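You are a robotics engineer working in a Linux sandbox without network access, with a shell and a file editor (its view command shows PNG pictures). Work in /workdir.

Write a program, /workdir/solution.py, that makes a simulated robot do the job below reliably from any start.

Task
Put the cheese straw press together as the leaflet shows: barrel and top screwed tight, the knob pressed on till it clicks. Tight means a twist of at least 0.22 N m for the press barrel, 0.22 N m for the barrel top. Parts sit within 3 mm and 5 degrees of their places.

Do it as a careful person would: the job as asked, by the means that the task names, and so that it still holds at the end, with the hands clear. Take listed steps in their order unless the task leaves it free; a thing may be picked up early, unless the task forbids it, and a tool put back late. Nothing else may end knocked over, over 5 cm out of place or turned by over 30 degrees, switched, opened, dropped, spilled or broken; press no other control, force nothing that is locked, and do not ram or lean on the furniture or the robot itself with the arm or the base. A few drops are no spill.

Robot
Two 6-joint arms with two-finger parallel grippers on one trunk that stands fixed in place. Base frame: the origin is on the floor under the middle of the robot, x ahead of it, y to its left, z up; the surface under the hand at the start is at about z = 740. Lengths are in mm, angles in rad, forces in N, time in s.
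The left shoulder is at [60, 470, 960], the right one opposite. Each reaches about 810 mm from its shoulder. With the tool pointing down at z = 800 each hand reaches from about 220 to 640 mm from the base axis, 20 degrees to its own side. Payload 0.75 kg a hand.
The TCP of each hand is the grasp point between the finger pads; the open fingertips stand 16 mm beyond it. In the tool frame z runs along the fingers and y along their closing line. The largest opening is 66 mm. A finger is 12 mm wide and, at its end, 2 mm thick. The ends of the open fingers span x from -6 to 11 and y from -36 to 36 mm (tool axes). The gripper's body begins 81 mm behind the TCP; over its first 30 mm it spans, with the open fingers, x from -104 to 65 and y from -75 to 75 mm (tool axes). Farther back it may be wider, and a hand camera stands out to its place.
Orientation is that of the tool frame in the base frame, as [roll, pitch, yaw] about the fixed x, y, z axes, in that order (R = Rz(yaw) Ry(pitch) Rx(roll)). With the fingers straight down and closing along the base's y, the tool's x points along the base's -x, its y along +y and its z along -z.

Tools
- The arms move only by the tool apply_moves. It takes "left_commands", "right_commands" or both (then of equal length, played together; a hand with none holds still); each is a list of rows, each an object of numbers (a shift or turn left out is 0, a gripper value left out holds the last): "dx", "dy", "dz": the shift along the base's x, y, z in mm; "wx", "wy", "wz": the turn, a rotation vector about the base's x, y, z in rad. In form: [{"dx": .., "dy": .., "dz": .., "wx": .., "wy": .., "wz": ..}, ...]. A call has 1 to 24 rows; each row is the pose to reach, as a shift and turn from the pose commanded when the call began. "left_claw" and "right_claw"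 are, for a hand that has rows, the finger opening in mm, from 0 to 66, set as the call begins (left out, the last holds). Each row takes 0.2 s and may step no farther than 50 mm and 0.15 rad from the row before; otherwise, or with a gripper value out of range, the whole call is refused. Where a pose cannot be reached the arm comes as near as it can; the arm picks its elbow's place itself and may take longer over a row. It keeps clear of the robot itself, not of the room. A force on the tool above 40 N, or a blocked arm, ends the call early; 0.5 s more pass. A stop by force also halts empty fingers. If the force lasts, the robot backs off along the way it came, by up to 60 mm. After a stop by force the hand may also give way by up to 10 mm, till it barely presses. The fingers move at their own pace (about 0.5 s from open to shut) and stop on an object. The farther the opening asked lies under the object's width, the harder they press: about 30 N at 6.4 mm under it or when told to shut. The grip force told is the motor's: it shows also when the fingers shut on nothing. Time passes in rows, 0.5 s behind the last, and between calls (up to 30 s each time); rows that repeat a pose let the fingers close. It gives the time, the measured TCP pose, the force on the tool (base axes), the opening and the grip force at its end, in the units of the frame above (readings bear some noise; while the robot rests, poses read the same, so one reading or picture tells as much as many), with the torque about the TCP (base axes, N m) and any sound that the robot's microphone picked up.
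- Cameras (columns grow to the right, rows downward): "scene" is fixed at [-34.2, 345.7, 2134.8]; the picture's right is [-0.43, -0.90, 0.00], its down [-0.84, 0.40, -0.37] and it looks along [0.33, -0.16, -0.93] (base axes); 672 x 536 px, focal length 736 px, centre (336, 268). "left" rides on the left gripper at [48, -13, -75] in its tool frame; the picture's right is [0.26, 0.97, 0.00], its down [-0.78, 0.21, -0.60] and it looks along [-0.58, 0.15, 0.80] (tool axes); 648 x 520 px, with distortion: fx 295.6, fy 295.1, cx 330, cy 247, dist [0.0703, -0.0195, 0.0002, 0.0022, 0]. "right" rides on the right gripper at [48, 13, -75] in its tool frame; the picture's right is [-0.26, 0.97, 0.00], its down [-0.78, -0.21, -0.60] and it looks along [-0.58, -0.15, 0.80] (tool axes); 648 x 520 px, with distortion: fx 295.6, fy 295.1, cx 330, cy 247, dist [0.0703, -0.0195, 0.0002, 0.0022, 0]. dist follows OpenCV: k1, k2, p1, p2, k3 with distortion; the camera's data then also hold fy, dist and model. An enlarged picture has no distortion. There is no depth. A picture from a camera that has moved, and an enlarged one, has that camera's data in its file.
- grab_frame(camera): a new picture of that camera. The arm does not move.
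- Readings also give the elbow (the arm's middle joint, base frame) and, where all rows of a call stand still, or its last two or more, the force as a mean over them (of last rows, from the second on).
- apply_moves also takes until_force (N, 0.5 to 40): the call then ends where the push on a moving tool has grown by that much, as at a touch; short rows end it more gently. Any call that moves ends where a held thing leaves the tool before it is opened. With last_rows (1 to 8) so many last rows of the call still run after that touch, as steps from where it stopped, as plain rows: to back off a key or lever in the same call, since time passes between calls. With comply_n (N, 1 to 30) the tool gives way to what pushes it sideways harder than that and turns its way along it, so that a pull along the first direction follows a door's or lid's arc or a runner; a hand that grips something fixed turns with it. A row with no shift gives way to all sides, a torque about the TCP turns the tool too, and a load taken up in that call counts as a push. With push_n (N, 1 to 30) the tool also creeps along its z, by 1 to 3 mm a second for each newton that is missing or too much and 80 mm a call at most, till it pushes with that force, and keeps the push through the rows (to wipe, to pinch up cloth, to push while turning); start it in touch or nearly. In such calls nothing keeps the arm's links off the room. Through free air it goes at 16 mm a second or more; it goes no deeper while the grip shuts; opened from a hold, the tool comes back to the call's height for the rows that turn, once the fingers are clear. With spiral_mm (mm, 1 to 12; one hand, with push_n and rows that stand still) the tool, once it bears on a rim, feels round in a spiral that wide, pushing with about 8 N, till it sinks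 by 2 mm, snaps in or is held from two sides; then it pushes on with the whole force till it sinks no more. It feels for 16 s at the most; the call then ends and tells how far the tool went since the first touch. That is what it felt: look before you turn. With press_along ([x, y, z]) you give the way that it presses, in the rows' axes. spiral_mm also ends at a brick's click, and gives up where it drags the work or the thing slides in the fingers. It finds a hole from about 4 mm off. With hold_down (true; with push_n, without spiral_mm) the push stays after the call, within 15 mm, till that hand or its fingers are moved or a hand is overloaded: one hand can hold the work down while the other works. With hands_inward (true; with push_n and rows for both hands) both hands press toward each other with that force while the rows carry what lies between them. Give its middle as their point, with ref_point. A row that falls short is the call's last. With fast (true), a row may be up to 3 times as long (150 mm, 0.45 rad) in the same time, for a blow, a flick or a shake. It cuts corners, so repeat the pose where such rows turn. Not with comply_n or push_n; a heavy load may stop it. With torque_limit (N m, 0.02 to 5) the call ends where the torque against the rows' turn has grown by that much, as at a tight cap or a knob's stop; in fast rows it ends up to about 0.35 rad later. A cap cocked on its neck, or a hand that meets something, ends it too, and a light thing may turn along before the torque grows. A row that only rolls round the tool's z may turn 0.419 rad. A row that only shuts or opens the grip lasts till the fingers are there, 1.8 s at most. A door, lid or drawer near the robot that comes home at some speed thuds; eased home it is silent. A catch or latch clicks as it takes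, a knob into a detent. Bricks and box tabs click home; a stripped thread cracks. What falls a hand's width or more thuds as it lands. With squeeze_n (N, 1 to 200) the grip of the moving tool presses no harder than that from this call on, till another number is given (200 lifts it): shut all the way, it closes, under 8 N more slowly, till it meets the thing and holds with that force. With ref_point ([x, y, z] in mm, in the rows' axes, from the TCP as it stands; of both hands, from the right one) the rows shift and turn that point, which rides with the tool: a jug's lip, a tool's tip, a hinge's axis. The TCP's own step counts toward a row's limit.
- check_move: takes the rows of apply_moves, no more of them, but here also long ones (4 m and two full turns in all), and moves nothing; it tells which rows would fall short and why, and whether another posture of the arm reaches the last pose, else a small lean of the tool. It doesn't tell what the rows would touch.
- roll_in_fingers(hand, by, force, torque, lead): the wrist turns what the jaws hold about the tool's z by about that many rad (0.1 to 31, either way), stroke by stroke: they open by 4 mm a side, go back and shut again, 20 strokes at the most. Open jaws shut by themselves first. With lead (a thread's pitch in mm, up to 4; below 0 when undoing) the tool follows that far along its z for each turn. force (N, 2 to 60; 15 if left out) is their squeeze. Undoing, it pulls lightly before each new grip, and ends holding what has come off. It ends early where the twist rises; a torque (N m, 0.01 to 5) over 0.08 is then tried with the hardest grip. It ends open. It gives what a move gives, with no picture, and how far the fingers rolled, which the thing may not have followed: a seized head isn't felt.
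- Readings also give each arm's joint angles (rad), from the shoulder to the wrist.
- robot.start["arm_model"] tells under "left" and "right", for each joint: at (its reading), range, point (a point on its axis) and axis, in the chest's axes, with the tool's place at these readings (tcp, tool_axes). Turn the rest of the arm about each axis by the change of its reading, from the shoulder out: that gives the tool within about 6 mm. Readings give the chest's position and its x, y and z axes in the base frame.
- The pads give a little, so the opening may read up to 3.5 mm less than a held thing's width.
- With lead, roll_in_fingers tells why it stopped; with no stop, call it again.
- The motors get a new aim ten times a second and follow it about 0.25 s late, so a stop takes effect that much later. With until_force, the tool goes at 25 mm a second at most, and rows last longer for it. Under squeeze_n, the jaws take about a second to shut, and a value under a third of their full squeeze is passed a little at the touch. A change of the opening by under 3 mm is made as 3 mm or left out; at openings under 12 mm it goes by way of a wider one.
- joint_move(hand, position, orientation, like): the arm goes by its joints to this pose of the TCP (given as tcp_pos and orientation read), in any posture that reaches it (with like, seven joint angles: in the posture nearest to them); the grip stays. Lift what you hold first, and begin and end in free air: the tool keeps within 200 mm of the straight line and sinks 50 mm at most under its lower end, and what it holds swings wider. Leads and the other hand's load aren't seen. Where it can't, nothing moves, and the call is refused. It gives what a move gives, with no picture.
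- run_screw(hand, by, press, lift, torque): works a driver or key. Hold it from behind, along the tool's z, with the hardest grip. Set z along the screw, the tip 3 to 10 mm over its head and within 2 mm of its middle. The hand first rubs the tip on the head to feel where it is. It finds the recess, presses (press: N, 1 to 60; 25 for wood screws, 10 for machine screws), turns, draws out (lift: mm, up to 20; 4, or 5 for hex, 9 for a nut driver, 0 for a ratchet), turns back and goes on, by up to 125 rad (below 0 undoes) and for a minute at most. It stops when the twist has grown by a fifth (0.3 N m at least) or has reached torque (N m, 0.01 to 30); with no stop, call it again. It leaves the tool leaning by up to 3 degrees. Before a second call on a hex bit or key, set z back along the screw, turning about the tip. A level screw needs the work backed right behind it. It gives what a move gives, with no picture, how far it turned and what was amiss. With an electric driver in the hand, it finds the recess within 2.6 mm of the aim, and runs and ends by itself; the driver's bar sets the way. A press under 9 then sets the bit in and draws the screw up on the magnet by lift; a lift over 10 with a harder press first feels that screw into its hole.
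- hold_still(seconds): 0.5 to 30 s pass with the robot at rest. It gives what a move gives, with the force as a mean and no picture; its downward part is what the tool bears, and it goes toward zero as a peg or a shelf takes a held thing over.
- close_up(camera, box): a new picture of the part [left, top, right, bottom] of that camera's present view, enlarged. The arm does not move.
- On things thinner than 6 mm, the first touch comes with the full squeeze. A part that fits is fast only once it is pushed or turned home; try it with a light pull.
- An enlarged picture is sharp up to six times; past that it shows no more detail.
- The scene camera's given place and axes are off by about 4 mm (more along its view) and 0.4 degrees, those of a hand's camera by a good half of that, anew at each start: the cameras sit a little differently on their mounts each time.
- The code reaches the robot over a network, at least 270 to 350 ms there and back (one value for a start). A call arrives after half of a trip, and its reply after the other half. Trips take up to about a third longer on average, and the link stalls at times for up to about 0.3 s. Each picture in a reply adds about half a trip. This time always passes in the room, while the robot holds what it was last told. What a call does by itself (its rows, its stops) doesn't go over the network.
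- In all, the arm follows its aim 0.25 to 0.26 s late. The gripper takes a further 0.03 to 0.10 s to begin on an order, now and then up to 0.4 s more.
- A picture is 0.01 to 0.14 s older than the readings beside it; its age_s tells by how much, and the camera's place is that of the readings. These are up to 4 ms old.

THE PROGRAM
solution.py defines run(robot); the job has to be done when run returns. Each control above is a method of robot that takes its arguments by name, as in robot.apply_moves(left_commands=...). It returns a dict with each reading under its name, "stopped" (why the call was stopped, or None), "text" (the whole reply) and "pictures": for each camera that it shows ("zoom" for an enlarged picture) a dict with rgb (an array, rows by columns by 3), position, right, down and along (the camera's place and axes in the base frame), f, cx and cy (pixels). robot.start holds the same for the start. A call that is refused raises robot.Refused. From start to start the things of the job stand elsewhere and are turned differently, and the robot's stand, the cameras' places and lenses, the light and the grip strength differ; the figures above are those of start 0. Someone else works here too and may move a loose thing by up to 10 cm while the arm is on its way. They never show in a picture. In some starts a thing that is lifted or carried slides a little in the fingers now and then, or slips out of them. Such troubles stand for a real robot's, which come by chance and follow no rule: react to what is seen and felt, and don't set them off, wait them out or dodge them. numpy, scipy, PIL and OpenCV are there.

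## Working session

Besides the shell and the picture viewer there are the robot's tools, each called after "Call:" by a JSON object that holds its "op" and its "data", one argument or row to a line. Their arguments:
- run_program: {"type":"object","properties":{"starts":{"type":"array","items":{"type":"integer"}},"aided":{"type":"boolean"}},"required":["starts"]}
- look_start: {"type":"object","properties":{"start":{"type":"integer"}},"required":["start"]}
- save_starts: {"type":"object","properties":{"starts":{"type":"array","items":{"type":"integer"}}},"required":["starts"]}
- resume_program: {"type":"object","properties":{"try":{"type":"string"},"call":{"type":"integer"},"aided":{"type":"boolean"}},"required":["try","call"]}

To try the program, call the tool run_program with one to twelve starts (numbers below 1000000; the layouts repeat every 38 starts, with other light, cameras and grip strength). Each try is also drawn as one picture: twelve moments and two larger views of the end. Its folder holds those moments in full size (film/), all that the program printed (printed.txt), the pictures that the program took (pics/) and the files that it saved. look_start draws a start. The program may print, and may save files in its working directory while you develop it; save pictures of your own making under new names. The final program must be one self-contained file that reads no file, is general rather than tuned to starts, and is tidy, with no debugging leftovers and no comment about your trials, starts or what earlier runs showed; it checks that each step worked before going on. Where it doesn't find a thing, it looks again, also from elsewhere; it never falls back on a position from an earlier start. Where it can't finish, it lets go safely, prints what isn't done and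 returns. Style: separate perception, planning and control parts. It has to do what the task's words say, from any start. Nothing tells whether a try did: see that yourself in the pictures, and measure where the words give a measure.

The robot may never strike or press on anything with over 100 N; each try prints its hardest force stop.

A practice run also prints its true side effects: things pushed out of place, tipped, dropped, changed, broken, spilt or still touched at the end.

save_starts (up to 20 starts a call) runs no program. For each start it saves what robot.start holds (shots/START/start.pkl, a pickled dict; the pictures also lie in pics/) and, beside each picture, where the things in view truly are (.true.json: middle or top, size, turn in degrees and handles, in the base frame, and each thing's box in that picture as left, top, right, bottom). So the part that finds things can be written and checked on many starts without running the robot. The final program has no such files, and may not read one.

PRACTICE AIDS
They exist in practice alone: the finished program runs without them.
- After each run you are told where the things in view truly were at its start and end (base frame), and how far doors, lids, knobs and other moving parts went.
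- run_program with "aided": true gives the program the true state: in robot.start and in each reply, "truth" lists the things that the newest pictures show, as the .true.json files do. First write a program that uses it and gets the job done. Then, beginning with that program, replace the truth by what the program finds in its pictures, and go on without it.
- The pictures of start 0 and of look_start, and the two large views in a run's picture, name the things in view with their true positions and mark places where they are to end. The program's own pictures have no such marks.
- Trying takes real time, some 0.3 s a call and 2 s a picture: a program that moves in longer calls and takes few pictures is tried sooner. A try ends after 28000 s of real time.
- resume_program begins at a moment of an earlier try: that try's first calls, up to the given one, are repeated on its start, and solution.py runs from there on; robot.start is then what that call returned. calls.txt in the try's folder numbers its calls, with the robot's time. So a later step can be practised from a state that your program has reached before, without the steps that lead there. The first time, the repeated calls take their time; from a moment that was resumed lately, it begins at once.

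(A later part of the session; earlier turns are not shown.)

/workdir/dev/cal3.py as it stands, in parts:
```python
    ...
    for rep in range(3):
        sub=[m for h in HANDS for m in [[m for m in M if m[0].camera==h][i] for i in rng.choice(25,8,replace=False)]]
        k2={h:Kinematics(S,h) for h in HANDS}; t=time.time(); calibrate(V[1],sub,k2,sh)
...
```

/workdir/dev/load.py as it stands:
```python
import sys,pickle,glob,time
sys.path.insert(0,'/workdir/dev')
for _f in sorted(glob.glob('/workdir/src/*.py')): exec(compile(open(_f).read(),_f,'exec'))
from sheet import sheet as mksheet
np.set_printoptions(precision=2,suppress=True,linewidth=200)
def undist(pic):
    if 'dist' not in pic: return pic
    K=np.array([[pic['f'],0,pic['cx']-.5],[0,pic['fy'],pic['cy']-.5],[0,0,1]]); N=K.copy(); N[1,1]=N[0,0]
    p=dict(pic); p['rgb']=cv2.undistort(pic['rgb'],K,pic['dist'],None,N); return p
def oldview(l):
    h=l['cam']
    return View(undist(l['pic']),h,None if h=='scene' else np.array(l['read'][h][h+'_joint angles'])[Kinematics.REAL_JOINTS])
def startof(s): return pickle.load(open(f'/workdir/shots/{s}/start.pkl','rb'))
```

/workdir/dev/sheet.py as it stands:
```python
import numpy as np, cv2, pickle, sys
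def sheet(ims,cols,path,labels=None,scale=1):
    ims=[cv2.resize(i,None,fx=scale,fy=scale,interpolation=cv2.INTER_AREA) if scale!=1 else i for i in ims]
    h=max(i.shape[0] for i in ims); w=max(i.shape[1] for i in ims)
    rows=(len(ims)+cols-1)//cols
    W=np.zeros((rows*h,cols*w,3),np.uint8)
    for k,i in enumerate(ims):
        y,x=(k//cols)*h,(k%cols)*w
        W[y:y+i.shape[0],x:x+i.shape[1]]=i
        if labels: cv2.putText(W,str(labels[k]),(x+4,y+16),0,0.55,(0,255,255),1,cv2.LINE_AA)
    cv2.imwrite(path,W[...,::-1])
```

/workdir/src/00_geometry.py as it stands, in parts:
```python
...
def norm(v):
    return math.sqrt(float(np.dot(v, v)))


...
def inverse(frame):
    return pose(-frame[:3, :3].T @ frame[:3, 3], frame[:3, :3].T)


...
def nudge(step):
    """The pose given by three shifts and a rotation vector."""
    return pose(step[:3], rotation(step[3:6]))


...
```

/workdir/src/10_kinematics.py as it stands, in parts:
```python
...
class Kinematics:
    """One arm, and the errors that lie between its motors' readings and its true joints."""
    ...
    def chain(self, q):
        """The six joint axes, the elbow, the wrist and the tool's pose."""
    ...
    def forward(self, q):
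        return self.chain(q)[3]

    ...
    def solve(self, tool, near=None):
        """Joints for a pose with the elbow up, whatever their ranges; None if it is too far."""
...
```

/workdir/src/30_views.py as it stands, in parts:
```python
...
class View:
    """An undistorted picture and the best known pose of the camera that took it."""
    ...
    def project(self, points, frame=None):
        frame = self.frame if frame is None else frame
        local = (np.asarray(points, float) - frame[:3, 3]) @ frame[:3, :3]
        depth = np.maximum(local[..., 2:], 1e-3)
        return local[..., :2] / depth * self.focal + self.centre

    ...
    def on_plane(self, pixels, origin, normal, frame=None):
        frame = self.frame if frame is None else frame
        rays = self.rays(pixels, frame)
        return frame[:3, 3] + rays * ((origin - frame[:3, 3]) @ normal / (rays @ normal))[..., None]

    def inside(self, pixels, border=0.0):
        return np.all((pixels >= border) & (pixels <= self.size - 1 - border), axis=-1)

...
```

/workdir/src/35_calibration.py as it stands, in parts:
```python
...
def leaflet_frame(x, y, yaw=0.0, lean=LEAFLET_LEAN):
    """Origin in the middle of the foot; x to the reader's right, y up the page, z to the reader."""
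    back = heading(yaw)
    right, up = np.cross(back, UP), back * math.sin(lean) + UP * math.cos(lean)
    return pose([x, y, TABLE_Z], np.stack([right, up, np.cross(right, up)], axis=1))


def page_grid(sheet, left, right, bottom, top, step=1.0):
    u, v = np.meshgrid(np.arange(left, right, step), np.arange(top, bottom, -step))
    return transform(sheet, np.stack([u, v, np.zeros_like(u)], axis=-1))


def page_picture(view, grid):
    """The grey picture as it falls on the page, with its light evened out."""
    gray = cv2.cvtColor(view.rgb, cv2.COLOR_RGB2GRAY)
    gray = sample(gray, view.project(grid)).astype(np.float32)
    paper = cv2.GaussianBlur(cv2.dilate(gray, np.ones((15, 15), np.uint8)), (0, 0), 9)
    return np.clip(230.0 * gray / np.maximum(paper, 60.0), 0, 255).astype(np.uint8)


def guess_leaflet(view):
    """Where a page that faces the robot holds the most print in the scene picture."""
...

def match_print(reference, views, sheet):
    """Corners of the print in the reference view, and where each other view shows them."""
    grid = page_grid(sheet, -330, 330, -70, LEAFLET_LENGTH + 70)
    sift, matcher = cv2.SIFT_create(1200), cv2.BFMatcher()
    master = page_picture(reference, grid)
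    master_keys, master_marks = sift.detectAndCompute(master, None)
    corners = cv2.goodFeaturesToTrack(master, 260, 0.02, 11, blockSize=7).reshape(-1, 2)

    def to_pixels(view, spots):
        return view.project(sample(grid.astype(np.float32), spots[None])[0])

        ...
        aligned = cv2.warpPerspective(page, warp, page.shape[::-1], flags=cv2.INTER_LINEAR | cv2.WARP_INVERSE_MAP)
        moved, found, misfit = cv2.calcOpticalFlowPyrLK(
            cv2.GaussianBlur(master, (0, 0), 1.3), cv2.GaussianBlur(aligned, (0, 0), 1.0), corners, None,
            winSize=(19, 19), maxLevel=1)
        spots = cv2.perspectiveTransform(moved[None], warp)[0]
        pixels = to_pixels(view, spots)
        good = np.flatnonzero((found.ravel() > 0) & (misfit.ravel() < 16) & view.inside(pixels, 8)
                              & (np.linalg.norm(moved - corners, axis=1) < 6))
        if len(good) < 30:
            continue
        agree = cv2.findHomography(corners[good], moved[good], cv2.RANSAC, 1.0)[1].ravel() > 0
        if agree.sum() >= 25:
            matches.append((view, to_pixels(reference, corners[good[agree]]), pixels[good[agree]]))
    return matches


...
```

View /workdir/pics/leaf.png

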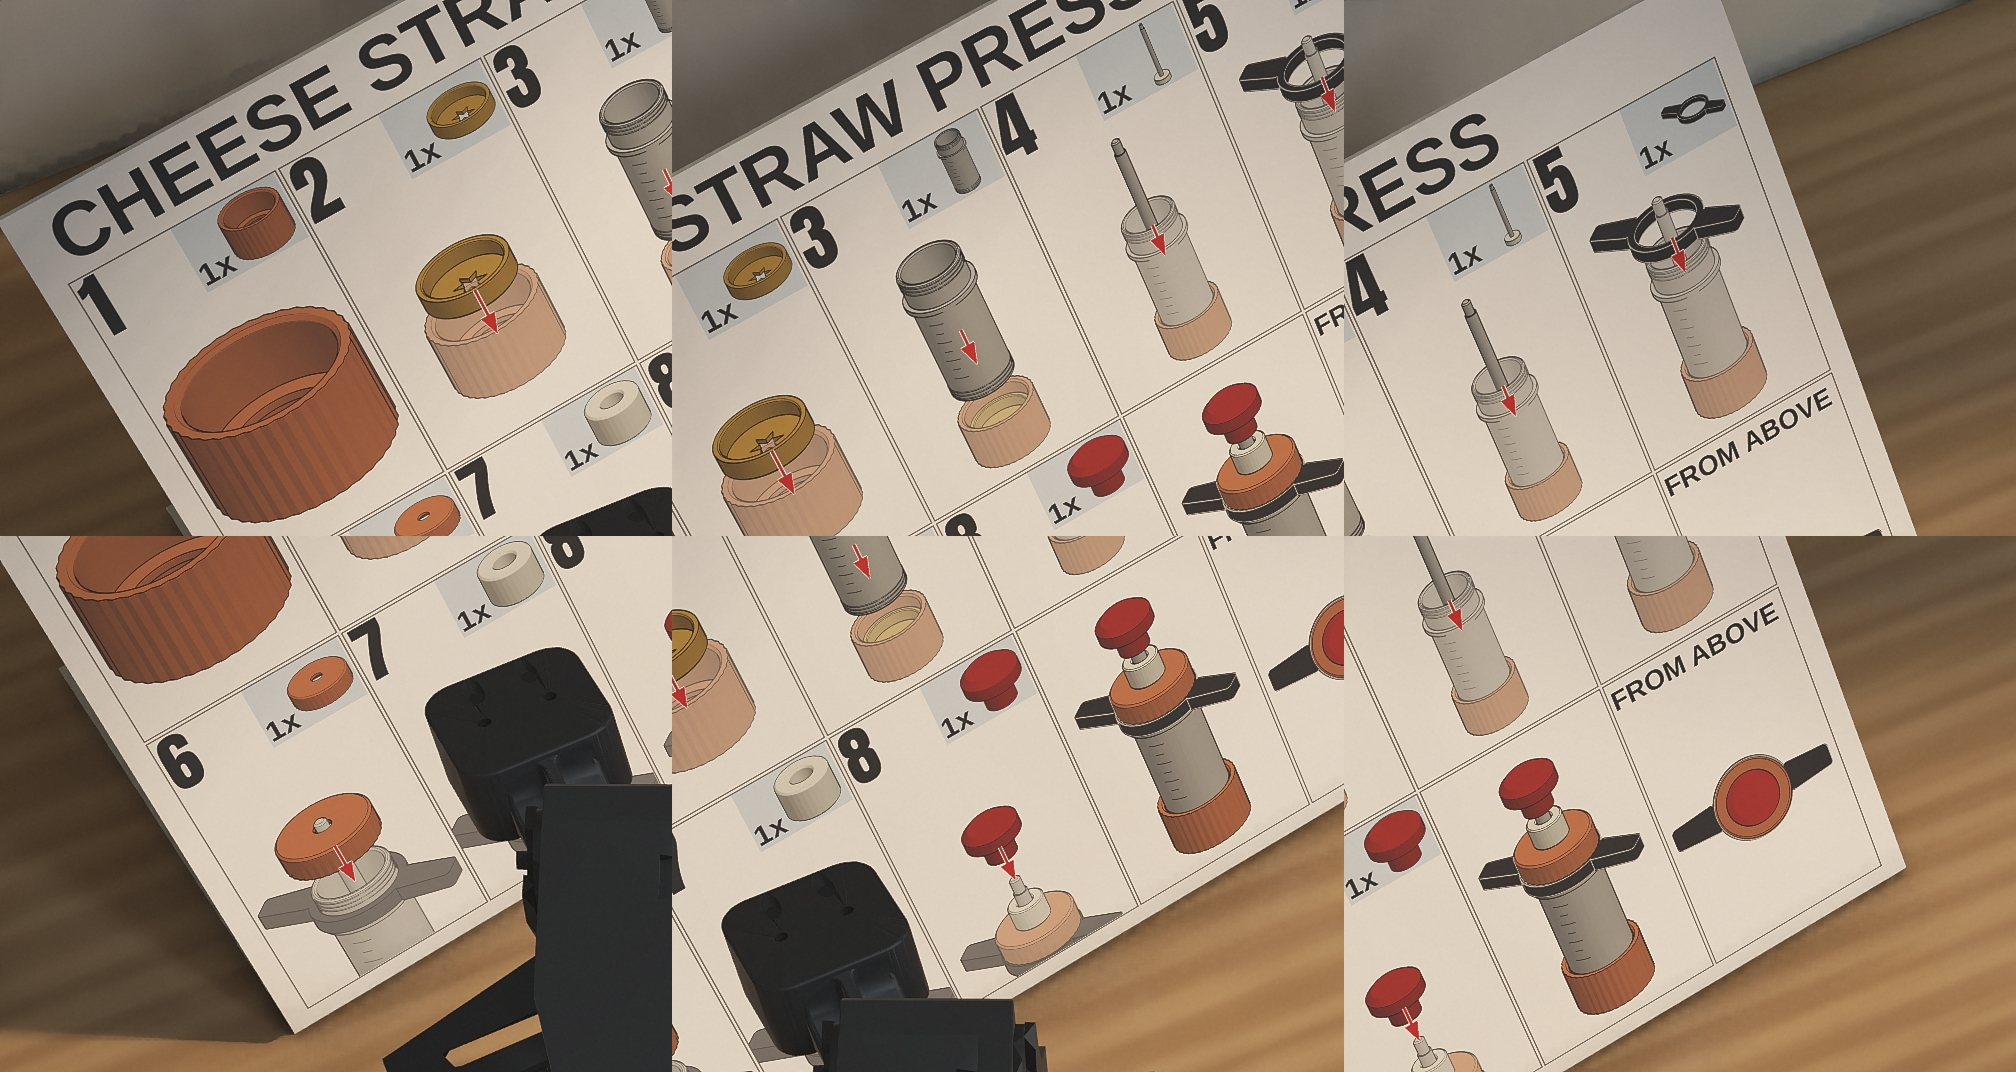

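```bash
cd /workdir/dev; cat > t.py <<'E'
from load import *
L=pickle.load(open('/workdir/runs/004_start18/log.pkl','rb'))
Z=[l for l in L if l['box'] is not None and l['cam']!='scene']
print([(l['tag'],l['pic']['rgb'].shape) for l in Z])
mksheet([l['pic']['rgb'] for l in Z],6,'/workdir/pics/a.png',[l['tag'] for l in Z],0.5)
E
python t.py
```

```text
[('press foot ring zoom', (520, 648, 3)), ('press foot ring zoom', (520, 648, 3)), ('press foot ring zoom', (520, 648, 3)), ('star die zoom', (520, 648, 3)), ('star die zoom', (520, 648, 3)), ('star die zoom', (520, 648, 3)), ('plunger zoom', (520, 648, 3)), ('plunger zoom', (520, 648, 3)), ('plunger zoom', (520, 648, 3)), ('finger yoke zoom', (520, 648, 3)), ('finger yoke zoom', (520, 648, 3)), ('finger yoke zoom', (520, 648, 3)), ('stop collar zoom', (520, 648, 3)), ('stop collar zoom', (520, 648, 3)), ('stop collar zoom', (520, 648, 3)), ('press barrel zoom', (520, 648, 3)), ('press barrel zoom', (520, 648, 3)), ('press barrel zoom', (520, 648, 3)), ('barrel top zoom', (520, 648, 3)), ('barrel top zoom', (520, 648, 3)), ('barrel top zoom', (520, 648, 3)), ('palm knob zoom', (520, 648, 3)), ('palm knob zoom', (520, 648, 3)), ('palm knob zoom', (520, 648, 3))]
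```

View /workdir/pics/a.png

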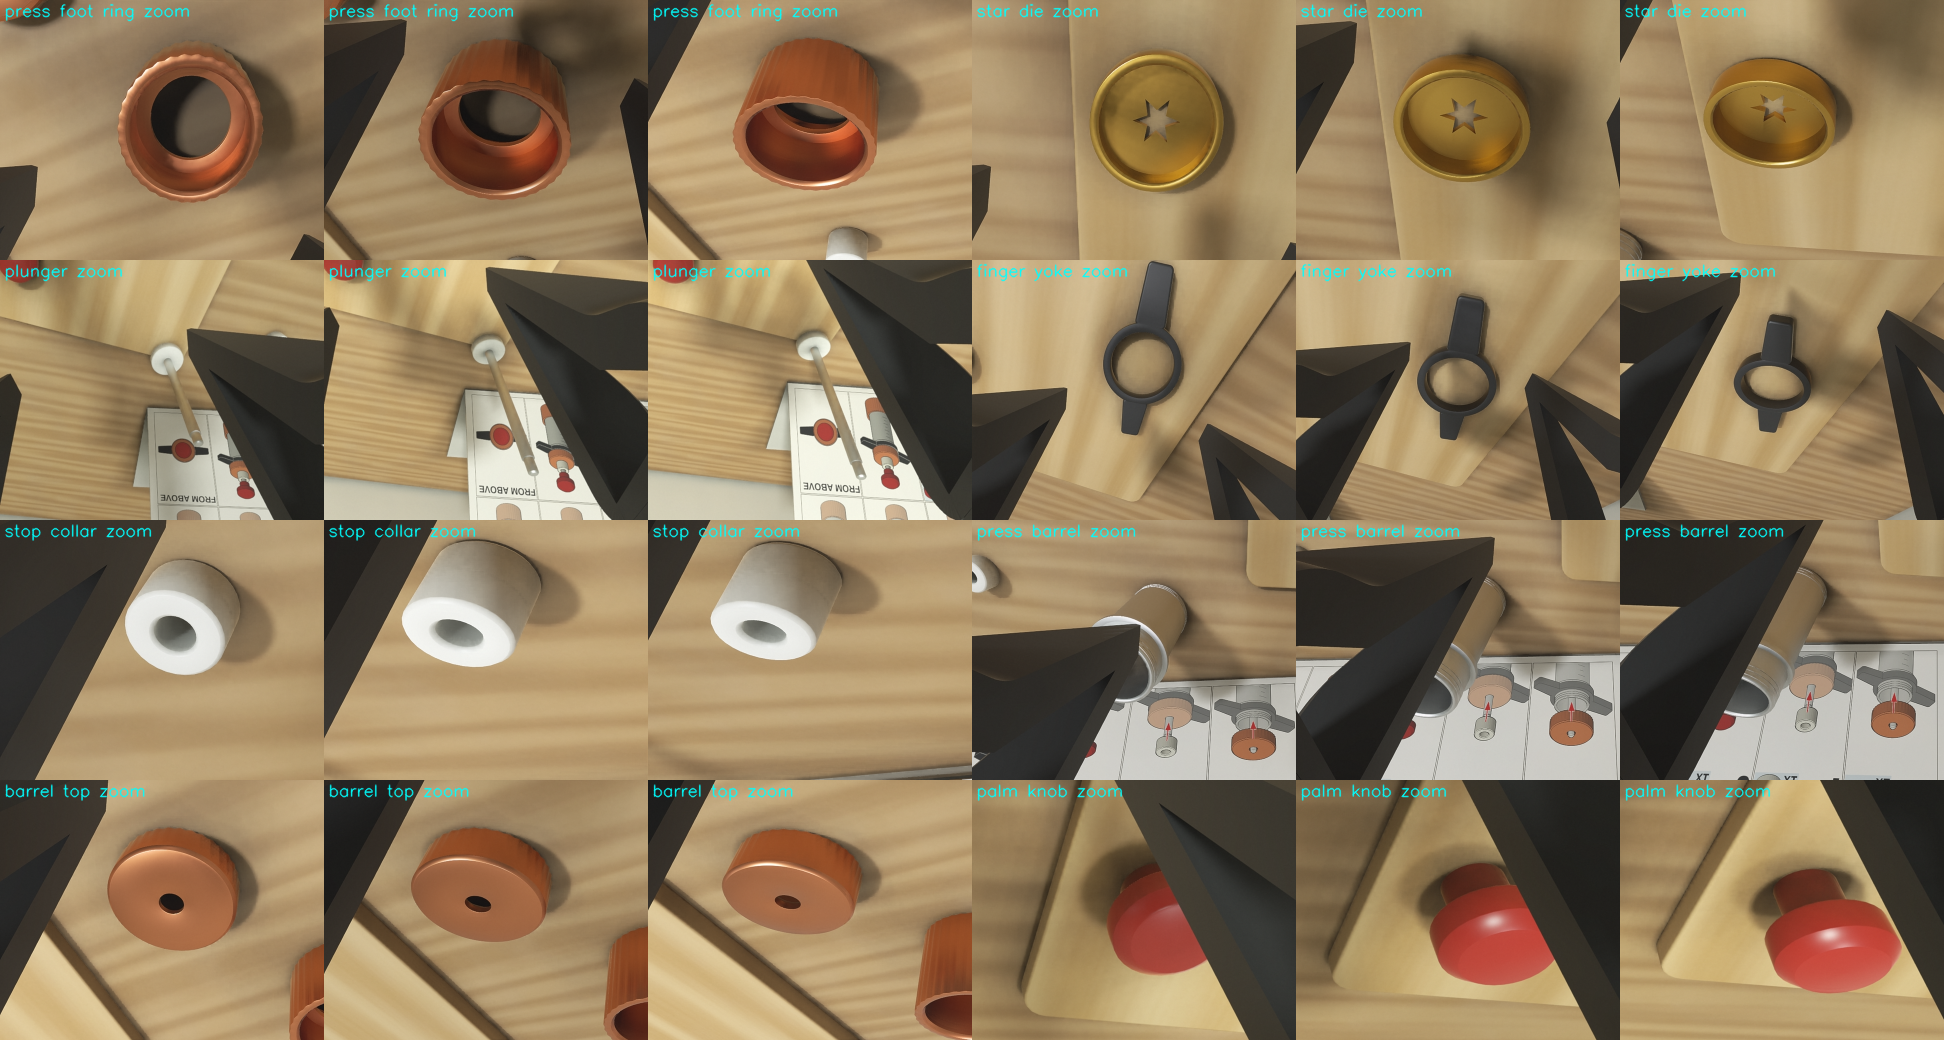

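```bash
cd /workdir/dev; cat > t.py <<'E'
from load import *
st=18
L=pickle.load(open(f'/workdir/runs/005_start{st}/log.pkl','rb')); S=startof(st)
V=[oldview(l) for l in L]
sheet=guess_leaflet(V[0]); reference=V[1]
grid = page_grid(sheet, -330, 330, -70, LEAFLET_LENGTH + 70)
sift, matcher = cv2.SIFT_create(1200), cv2.BFMatcher()
master = page_picture(reference, grid)
master_keys, master_marks = sift.detectAndCompute(master, None)
corners = cv2.goodFeaturesToTrack(master, 260, 0.02, 11, blockSize=7).reshape(-1, 2)
print(len(corners))
ims=[master.copy()]
for c in corners: cv2.circle(ims[0],(int(c[0]),int(c[1])),3,0)
for view in V[2::9]:
    page = page_picture(view, grid)
    keys, marks = sift.detectAndCompute(page, None)
    pairs = [a for a, b in matcher.knnMatch(master_marks, marks, 2) if a.distance < 0.8 * b.distance]
    warp, agree = cv2.findHomography(np.float32([master_keys[p.queryIdx].pt for p in pairs]),np.float32([keys[p.trainIdx].pt for p in pairs]), cv2.RANSAC, 3.0)
    aligned = cv2.warpPerspective(page, warp, page.shape[::-1], flags=cv2.INTER_LINEAR | cv2.WARP_INVERSE_MAP)
    moved, found, misfit = cv2.calcOpticalFlowPyrLK(cv2.GaussianBlur(master, (0, 0), 1.3), cv2.GaussianBlur(aligned, (0, 0), 1.0), corners, None,winSize=(19, 19), maxLevel=1)
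    print(len(pairs),agree.sum(),np.percentile(misfit,[10,25,50,75]),np.percentile(np.linalg.norm(moved-corners,axis=1),[10,25,50,75]))
    ims.append(aligned)
mksheet([cv2.cvtColor(i,cv2.COLOR_GRAY2RGB) for i in ims],3,'/workdir/pics/a.png')
E
python t.py
```

```text
260
138 73 [13.23 16.02 21.18 38.7 ] [ 0.84  1.46  4.57 36.19]
261 163 [ 8.33 12.32 16.16 29.21] [ 0.34  0.76  1.71 36.82]
236 153 [10.16 14.32 19.57 34.17] [ 0.49  0.96  5.54 40.37]
263 170 [ 9.16 12.68 16.   20.03] [ 0.35  0.66  1.5  12.45]
190 129 [ 7.6  12.2  16.19 23.61] [ 0.44  0.88  1.52 13.68]
161 97 [ 9.64 14.48 20.97 29.92] [ 0.72  1.1   2.41 18.31]
181 102 [10.32 13.39 19.54 33.08] [ 0.58  1.18  3.15 26.97]
139 88 [10.52 15.24 21.55 30.97] [ 0.83  1.36  3.11 20.62]
```

View /workdir/pics/a.png

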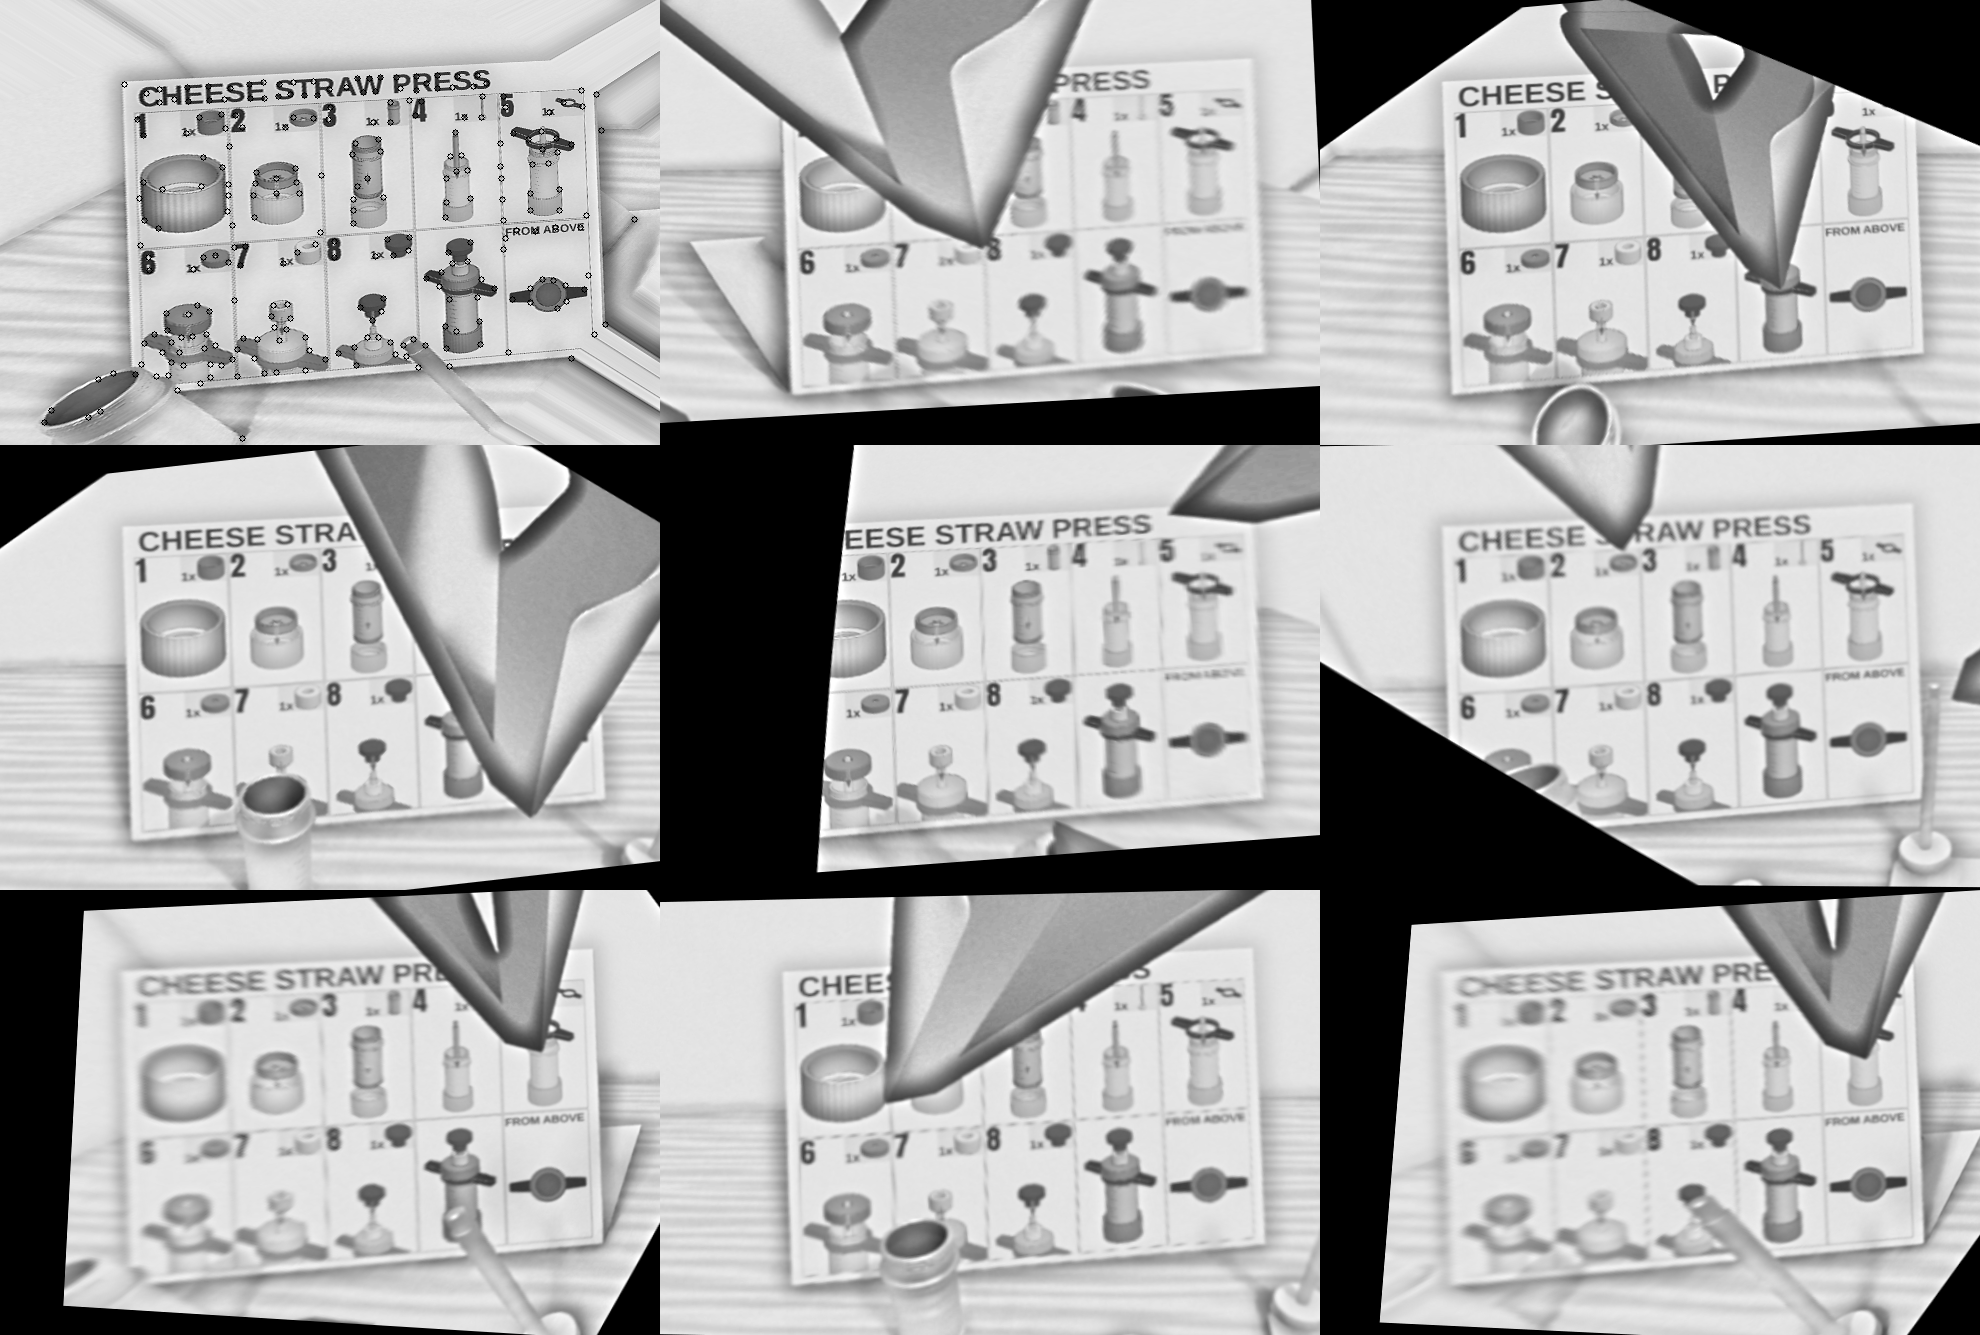

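```bash
cd /workdir; python - <<'E'
s=open('src/35_calibration.py').read()
a=s.index('        moved, found, misfit = cv2.calcOpticalFlowPyrLK(')
b=s.index('        if len(good) < 30:')
s=s[:a]+'''        moved, likeness = follow_patches(soft_master, band_pass(aligned, 1.3), corners)
        pixels = to_pixels(view, cv2.perspectiveTransform(moved[None], warp)[0])
        good = np.flatnonzero((likeness > 0.85) & view.inside(pixels, 8))
'''+s[b:]
s=s.replace('''    corners = cv2.goodFeaturesToTrack(master, 260, 0.02, 11, blockSize=7).reshape(-1, 2)
''','''    soft_master = band_pass(master, 1.7)
    corners = cv2.goodFeaturesToTrack(soft_master, 240, 0.01, 12, blockSize=11).reshape(-1, 2)
    corners = corners[np.all((corners > 20) & (corners < np.array(master.shape[::-1]) - 20), axis=1)]
''')
s=s.replace('''def match_print(''','''def band_pass(gray, blur):
    gray = gray.astype(np.float32)
    return cv2.GaussianBlur(gray, (0, 0), blur) - cv2.GaussianBlur(gray, (0, 0), 5.0)


def follow_patches(first, second, corners, half=12, reach=4):
    """Where the patches round the first image's corners lie in the second, and how alike they are."""
    moved, likeness = corners.copy(), np.zeros(len(corners))
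    for k, (u, v) in enumerate(corners.astype(int)):
        wide = half + reach
        score = cv2.matchTemplate(second[v - wide:v + wide + 1, u - wide:u + wide + 1],
                                  first[v - half:v + half + 1, u - half:u + half + 1], cv2.TM_CCOEFF_NORMED)
        row, column = np.unravel_index(score.argmax(), score.shape)
        if 0 < row < 2 * reach and 0 < column < 2 * reach:
            s = score[row - 1:row + 2, column - 1:column + 2].astype(float)
            twist = (s[0, 0] + s[2, 2] - s[0, 2] - s[2, 0]) / 4
            curve = np.array([[s[1, 0] + s[1, 2] - 2 * s[1, 1], twist], [twist, s[0, 1] + s[2, 1] - 2 * s[1, 1]]])
            if np.linalg.eigvalsh(curve)[1] < -0.01:
                slope = np.array([s[1, 2] - s[1, 0], s[2, 1] - s[0, 1]]) / 2
                moved[k] += np.array([column, row]) - reach - np.linalg.solve(curve, slope)
                likeness[k] = s[1, 1]
    return moved, likeness


def match_print(''')
open('src/35_calibration.py','w').write(s)
s=open('dev/cal3.py').read()
s=s.replace("rng.choice(25,8,replace=False)","rng.choice(sum(m[0].camera==h for m in M),8,replace=False)")
open('dev/cal3.py','w').write(s)
E
cd dev; python cal3.py
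```

```text
18 [680. 206. 740.] 0.17396068572998047
72 [131, 162, 178, 166, 176, 171, 144, 115, 156, 137, 174, 170, 120, 154, 136, 158, 92, 92, 111, 113, 134, 171, 60, 67, 167, 151, 116, 178, 150, 141, 143, 106, 116, 171, 113, 112, 178, 187, 121, 166, 154, 163, 174, 157, 132, 157, 178, 166, 106, 144, 107, 133, 135, 144, 134, 148, 158, 137, 147, 144, 164, 161, 151, 134, 129, 125, 169, 152, 187, 165, 77, 66] 15.553577661514282
misfit 0.05564491298179064 slack [0.16 0.2  0.16 0.04 0.05 0.05] 4.44691014289856
scene [-2.67  2.5  -2.34] [-0.    0.34 -0.4 ] page [673.76 146.29 740.  ] -84.39806760346303 29.50447732973341 ([770.0, 162.0, 873.0], -84.0)
left [-0.51 -0.43 -0.35  2.43 -1.23  2.71] [ 0.04 -0.49] [-1.16  0.1  -2.2 ] [ 0.15 -0.1  -0.2 ] [ 49.34 -14.36 -76.36]
right [ 0.07 -0.19 -0.12 -1.73  0.66  3.27] [-0.08 -0.19] [ 0.72 -1.59 -1.5 ] [0.01 0.02 0.06] [ 48.78  14.94 -75.36]
    left [ 0.12  0.63  0.68 -0.04 -0.08  0.13] [-0.11 -0.04 -0.12] 0.8
    right [-0.66  0.58 -0.14 -0.05  0.03  0.09] [-0.21 -0.17  0.83] 0.8
    left [-0.35 -0.83 -0.07 -0.06 -0.03  0.04] [ 0.16  0.16 -0.28] 0.8
    right [-0.03 -0.76 -0.06 -0.03 -0.    0.01] [ 0.3   0.61 -0.92] 0.8
    left [ 0.05 -1.1  -0.27  0.    0.03  0.01] [-0.1  -0.04 -0.06] 0.6
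    right [ 0.22 -0.75  0.58  0.03 -0.01 -0.03] [ 0.22 -0.14 -0.55] 0.6
5 [620. 178. 740.] 0.15105485916137695
72 [144, 175, 158, 184, 48, 37, 125, 177, 83, 165, 141, 118, 94, 127, 110, 137, 161, 161, 125, 80, 172, 153, 167, 175, 154, 117, 166, 105, 91, 95, 123, 138, 174, 142, 137, 140, 180, 184, 165, 86, 194, 194, 82, 144, 142, 171, 182, 181, 177, 144, 161, 166, 172, 175, 61, 101, 110, 165, 168, 168, 192, 179, 145, 121, 175, 178, 116, 176, 157, 154, 155, 156] 14.944157600402832
misfit 0.06328373711943414 slack [0.18 0.45 0.33 0.09 0.07 0.04] 5.252051115036011
scene [-17.97   4.22   8.32] [0.13 0.46 0.71] page [608.11 142.13 740.  ] -85.13396261540458 29.82217960606994 ([708.0, 160.0, 873.0], -84.0)
left [ 0.3  -0.33  0.23  1.23 -1.1  -0.06] [0.07 0.16] [ 0.11  3.06 -0.77] [-0.04 -0.03 -0.03] [ 45.4  -12.36 -76.74]
right [-1.63  0.26 -0.4   1.59  3.78  0.37] [ 0.11 -1.8 ] [-1.27 -0.38 -0.17] [-0.35 -0.14  0.17] [ 49.32  11.68 -75.2 ]
    left [ 1.32  1.91 -0.74  0.19 -0.1   0.03] [0.56 0.46 1.5 ] 1.4
    right [ 2.11  1.94 -1.44  0.12 -0.02 -0.1 ] [ 0.08 -0.17  1.83] 1.4
    left [ 1.88  0.63  0.37 -0.05 -0.09  0.12] [0.6  0.41 0.19] 1.5
    right [ 1.85  1.27 -0.04  0.02 -0.18  0.06] [-0.01  0.09  0.21] 1.5
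    left [-1.42 -1.85 -0.1  -0.04  0.01 -0.14] [-0.17  0.13  0.09] 1.5
    right [ 0.35 -0.22  1.88  0.18 -0.21 -0.36] [ 0.6  -0.02 -0.6 ] 1.5
0 [710. 238. 740.] 0.1327834129333496
72 [84, 89, 116, 130, 161, 162, 114, 152, 147, 177, 130, 115, 174, 148, 142, 155, 171, 168, 159, 140, 157, 152, 130, 131, 123, 155, 159, 127, 127, 135, 111, 122, 128, 169, 148, 149, 157, 149, 155, 121, 166, 160, 124, 139, 155, 94, 179, 180, 126, 187, 158, 154, 49, 60, 183, 117, 152, 181, 173, 170, 140, 146, 148, 140, 122, 131, 170, 61, 116, 139, 152, 153] 15.4982328414917
misfit 0.04842367359285049 slack [0.14 0.17 0.2  0.05 0.04 0.05] 4.8951990604400635
scene [-11.71  -5.54   2.07] [-0.26  0.41  0.44] page [705.02 216.23 740.  ] -81.76869725213565 30.25609766975219 ([800.0, 235.0, 873.0], -81.0)
left [ 1.79  0.5  -0.21 -4.25 -0.1   3.63] [-0.07 -0.56] [ 0.12 -1.77 -6.91] [-0.19  0.33  0.07] [ 52.28 -13.41 -78.75]
right [ 0.11  0.54 -0.48 -1.2   1.4  -2.63] [-0.01 -0.36] [-3.19  1.13 -1.52] [-0.02  0.16  0.15] [ 49.37   8.6  -76.96]
    left [-0.41  0.37  0.04  0.05  0.02  0.02] [-0.18  0.26 -0.07] 1.4
    right [-0.03  0.68  0.53  0.04 -0.04 -0.08] [-0.4   0.03  0.34] 1.4
    left [-0.34 -0.51  0.59 -0.04 -0.04  0.03] [-0.12  0.36  0.91] 0.7
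    right [ 0.    0.11  0.59  0.07 -0.   -0.05] [-0.34  0.26  0.27] 0.7
    left [ 0.77 -1.41  1.08 -0.15 -0.18 -0.03] [-0.27  1.18  1.23] 1.4
    right [ 0.46 -0.81  0.34  0.03 -0.01 -0.03] [-0.23 -0.09  0.47] 1.4
```

```bash
cd /workdir/dev; cat > cal4.py <<'E'
from load import *
D={}
for st in (18,5,0):
    L=pickle.load(open(f'/workdir/runs/005_start{st}/log.pkl','rb')); S=startof(st)
    V=[oldview(l) for l in L]
    for v,l in zip(V,L): v.l={k:l[k] for k in ('read','cmd')}
    sh=guess_leaflet(V[0]); M=match_print(V[1],V[2:],sh)
    for v in V: v.rgb=None
    D[st]=(V[1].__dict__,[(m[0].__dict__,m[1],m[2]) for m in M],sh)
pickle.dump(D,open('cal4.pkl','wb'))
E
python cal4.py
cat > cal5.py <<'E'
from load import *
D=pickle.load(open('cal4.pkl','rb'))
def mk(d):
    v=View.__new__(View); v.__dict__.update(d); return v
def gravity(k,q):
    axes,elbow,wrist,tool=k.chain(q)
    ms=[(0.79,k.shoulder+(elbow-k.shoulder)*0.68,1),(0.32,elbow+(wrist-elbow)*0.35,2),(0.41,elbow+(wrist-elbow)*0.85,3),(0.115,wrist+tool[:3,2]*47,4),(0.6,wrist+tool[:3,2]*125+tool[:3,0]*8,5)]
    piv=[k.shoulder,k.shoulder,elbow,wrist,wrist,wrist]
    return np.array([sum(m*9.81e-3*np.cross(p-piv[j],-UP)@axes[j] for m,p,i in ms if i>=j) for j in range(6)])
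def fit(st,feats,names,vs=np.array([0.25]*3+[0.0009]*3)):
    ref,M,sheet=D[st]; ref=mk(ref); M=[(mk(a),b[::3],c[::3]) for a,b,c in M]
    S=startof(st); kins={h:Kinematics(S,h) for h in HANDS}
    F=[feats(kins[m[0].camera],m[0],M[i-1][0]) for i,m in enumerate(M)]  # 6 x nf
    nf=F[0].shape[1]; na=12+nf
    spread=np.concatenate([np.r_[[0.04]*6,[2.]*3,[0.005]*3,[0.02]*nf]]*2+[SCENE_SPREAD,[80,.3,.05]]+[vs]*len(M)); shared=2*na+9
    def misfits(sc):
        val=sc*spread; o=2*na
        page=leaflet_frame(sheet[0,3]+val[o+6],sheet[1,3],val[o+7],LEAFLET_LEAN+val[o+8]); sf=ref.read_frame@nudge(val[o:o+6]); res=[]
        for (v,a,b),own,f in zip(M,val[shared:].reshape(-1,6),F):
            e=val[:na] if v.camera=='left' else val[na:o]; k=kins[v.camera]
            fr=k.forward(v.joints+e[:6]+f@e[12:])@inverse(k.forward(v.joints))@v.read_frame@nudge(e[6:12])@nudge(own)
            res.append((v.project(ref.on_plane(a,page[:3,3],page[:3,2],sf),fr)-b).ravel())
        return np.concatenate(res)
    starts=np.cumsum([0]+[2*len(m[2]) for m in M]); sc=np.zeros(len(spread))
    for noise in (20,5,1,.3,.1,.1):
        mis=misfits(sc); J=np.zeros((len(mis),len(sc)))
        for k in range(shared+6):
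            cols=[k] if k<shared else list(range(k,len(sc),6)); p=sc.copy(); p[cols]+=1e-3; ch=(misfits(p)-mis)/1e-3
            if k<shared: J[:,k]=ch
            else:
                for i,c in enumerate(cols): J[starts[i]:starts[i+1],c]=ch[starts[i]:starts[i+1]]
        w=1/(noise**2+mis**2/4); sc-=np.linalg.solve(J.T@(J*w[:,None])+np.eye(len(sc)),J.T@(w*mis)+sc)
    val=sc*spread; sl=val[shared:].reshape(-1,6)*[1,1,1,57.3,57.3,57.3]
    print(st,'mis %.3f'%np.median(abs(misfits(sc))),'slack L',sl[:36].std(0),'R',sl[36:].std(0),'scene',val[2*na:2*na+6]*[1,1,1,57,57,57],'lean %.2f'%np.degrees(LEAFLET_LEAN+val[2*na+8]))
    for i,h in enumerate(HANDS):
        e=val[i*na:(i+1)*na]; print('    ',h,np.degrees(e[:6]),e[6:9],names,e[12:]*1000)
def f_grav(k,v,p): return np.diag(gravity(k,v.joints))[:,1:5]
def f_scale(k,v,p): return np.c_[f_grav(k,v,p),np.diag(v.joints)]
def f_sign(k,v,p): return np.c_[f_grav(k,v,p),np.diag(np.tanh(gravity(k,v.joints)/0.05))[:,3:]]
def f_dir(k,v,p): return np.c_[f_sign(k,v,p),np.diag(np.sign(v.joints-p.joints))]
if __name__=='__main__':
  for f in (f_grav,f_scale,f_sign,f_dir):
    print(f.__name__)
    for st in (18,5,0): fit(st,f,'')
E
python cal5.py
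```

```text
f_grav
18 mis 0.051 slack L [0.24 0.25 0.2  0.02 0.04 0.07] R [0.15 0.27 0.17 0.04 0.03 0.02] scene [-2.06  2.59 -1.38  0.    0.26 -0.35] lean 29.59
     left [-0.55 -0.55 -0.08  2.45 -1.22  2.72] [-1.08 -0.   -2.27]  [ 0.22 -1.01  4.19  3.05]
     right [ 0.13  0.06 -0.35 -1.72  0.68  3.32] [ 0.74 -1.5  -1.57]  [-0.32  0.73 -1.79 -2.2 ]
5 mis 0.059 slack L [0.14 0.18 0.25 0.03 0.03 0.03] R [0.2  0.5  0.28 0.13 0.08 0.05] scene [-19.02   4.03   7.29   0.08   0.5    0.8 ] lean 29.87
     left [ 0.44 -0.35  0.04  1.24 -1.11  0.  ] [ 0.03  3.24 -0.77]  [ 0.16  0.89 -0.9  -3.49]
     right [-1.67 -0.13  0.78  1.62  3.72  0.49] [-1.46 -0.37 -0.5 ]  [ 0.41 -4.88  2.46  3.15]
0 mis 0.043 slack L [0.23 0.3  0.23 0.04 0.03 0.03] R [0.17 0.17 0.23 0.05 0.04 0.05] scene [-13.05  -8.22   2.72  -0.39   0.5    0.44] lean 30.41
     left [ 1.86  0.74 -0.36 -4.23 -0.14  3.66] [ 0.21 -2.   -6.61]  [-0.23  0.48  1.88  1.54]
     right [ 0.06  0.49 -0.28 -1.14  1.36 -2.56] [-3.31  0.84 -1.48]  [-0.04 -0.09  5.72  2.4 ]
f_scale
18 mis 0.051 slack L [0.23 0.23 0.19 0.03 0.04 0.08] R [0.14 0.25 0.15 0.04 0.03 0.02] scene [-1.96  2.38 -0.28  0.    0.25 -0.33] lean 29.62
     left [-0.51 -0.45  0.11  2.45 -1.31  2.73] [-1.06  0.11 -2.32]  [ 0.08 -0.92  6.41  4.25 -1.26 -1.64 -2.14  1.23  0.49 -0.2 ]
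     right [ 0.22 -0.02 -0.07 -1.71  0.62  3.33] [ 0.75 -1.34 -1.63]  [ 0.32 -0.32 -1.79 -1.09 -1.6  -4.67 -1.34  0.02  0.24 -0.36]
5 mis 0.059 slack L [0.11 0.16 0.21 0.03 0.02 0.04] R [0.19 0.45 0.29 0.12 0.08 0.06] scene [-18.43   3.95  12.51   0.09   0.47   0.81] lean 29.90
     left [ 0.5  -0.26  0.88  1.25 -0.91  0.02] [-0.05  3.49 -0.49]  [-0.12  0.11 -0.41 -6.5  -1.1  -3.73 -5.88  0.14 -3.9  -0.27]
     right [-1.41  0.88  0.22  1.65  3.43  0.56] [-1.38 -0.08 -0.52]  [-2.04 -1.35  0.13  5.93 -4.13  4.98 -3.35 -1.54  3.   -1.27]
0 mis 0.041 slack L [0.2  0.25 0.16 0.04 0.03 0.04] R [0.13 0.11 0.18 0.04 0.03 0.05] scene [-12.73  -7.17  -2.42  -0.35   0.5    0.42] lean 30.37
     left [ 1.76  0.61 -1.69 -4.24 -0.31  3.67] [ 0.32 -2.32 -6.76]  [-0.17  2.69  1.76  1.83  2.9   8.6   8.94  0.39  4.13  1.1 ]
     right [-0.23 -0.28 -0.32 -1.16  1.32 -2.6 ] [-3.42  0.39 -1.27]  [ 1.04 -0.94  3.13  3.65  5.56  2.63  5.53 -1.58  2.79  0.65]
f_sign
18 mis 0.051 slack L [0.24 0.25 0.21 0.03 0.04 0.07] R [0.15 0.27 0.17 0.04 0.03 0.02] scene [-2.05  2.65 -1.33  0.01  0.25 -0.34] lean 29.60
     left [-0.55 -0.56 -0.26  2.45 -1.18  2.71] [-1.08 -0.02 -2.24]  [ 0.24 -0.23  5.12 -0.14 -0.19  0.6  -1.71]
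     right [ 0.14  0.06 -0.33 -1.71  0.68  3.33] [ 0.74 -1.49 -1.57]  [-0.3   0.64 -2.34 -2.36  0.16  0.05  0.35]
5 mis 0.059 slack L [0.15 0.19 0.25 0.03 0.03 0.03] R [0.19 0.5  0.28 0.13 0.08 0.06] scene [-18.86   3.98   7.34   0.08   0.49   0.78] lean 29.87
     left [ 0.43 -0.34  0.07  1.24 -1.12  0.  ] [ 0.03  3.25 -0.79]  [ 0.16  0.8  -0.84 -3.36 -0.11 -0.03  0.59]
     right [-1.67 -0.12  0.72  1.62  3.74  0.47] [-1.47 -0.39 -0.45]  [ 0.42 -4.73  0.54  4.93  0.79 -0.78 -0.82]
0 mis 0.043 slack L [0.22 0.3  0.22 0.04 0.03 0.04] R [0.17 0.17 0.23 0.05 0.04 0.05] scene [-13.19  -8.25   2.77  -0.39   0.51   0.43] lean 30.42
     left [ 1.86  0.74 -0.3  -4.24 -0.15  3.67] [ 0.21 -1.99 -6.61]  [-0.23  0.25  1.43  3.16  0.16 -0.36  0.58]
     right [ 0.06  0.51 -0.32 -1.14  1.37 -2.57] [-3.31  0.82 -1.47]  [-0.08  0.05  6.05  2.62  0.11  0.14 -1.38]
f_dir
18 mis 0.051 slack L [0.23 0.24 0.21 0.03 0.04 0.07] R [0.15 0.26 0.16 0.04 0.03 0.02] scene [-2.12  2.59 -1.41  0.01  0.25 -0.34] lean 29.60
     left [-0.55 -0.57 -0.29  2.46 -1.17  2.71] [-1.07 -0.02 -2.24]  [ 0.22 -0.08  5.31  1.23 -0.12  0.52 -2.19  0.07  0.09  0.02  0.08  0.29 -0.37]
     right [ 0.14  0.02 -0.31 -1.71  0.68  3.34] [ 0.72 -1.47 -1.64]  [-0.25  0.58 -2.39 -1.95  0.18 -0.09  0.28 -0.08 -0.19 -0.2   0.04  0.06 -0.13]
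5 mis 0.060 slack L [0.14 0.18 0.25 0.03 0.03 0.03] R [0.19 0.49 0.27 0.13 0.08 0.06] scene [-18.88   3.98   7.65   0.08   0.49   0.8 ] lean 29.88
     left [ 0.44 -0.33  0.07  1.25 -1.12  0.  ] [ 0.02  3.27 -0.75]  [ 0.12  0.83 -0.77 -3.63 -0.13  0.02  0.62 -0.05  0.01 -0.1   0.01 -0.12 -0.06]
     right [-1.66 -0.16  0.9   1.62  3.71  0.48] [-1.52 -0.39 -0.44]  [ 0.5  -5.5   1.31  7.31  0.81 -0.94 -0.51 -0.01 -0.24  0.07  0.56  0.7   0.18]
0 mis 0.043 slack L [0.22 0.29 0.22 0.04 0.03 0.04] R [0.19 0.16 0.22 0.05 0.04 0.05] scene [-13.23  -8.19   2.63  -0.39   0.51   0.43] lean 30.42
     left [ 1.86  0.73 -0.28 -4.24 -0.16  3.69] [ 0.21 -2.02 -6.65]  [-0.2   0.23  2.02  2.98 -0.03 -0.5   1.13  0.13  0.1   0.26  0.34 -0.19  0.56]
     right [ 0.06  0.46 -0.36 -1.14  1.37 -2.57] [-3.32  0.81 -1.48]  [ 0.04  0.26  6.23  2.27 -0.14  0.33 -1.34  0.12 -0.1   0.1  -0.25  0.22  0.17]
```

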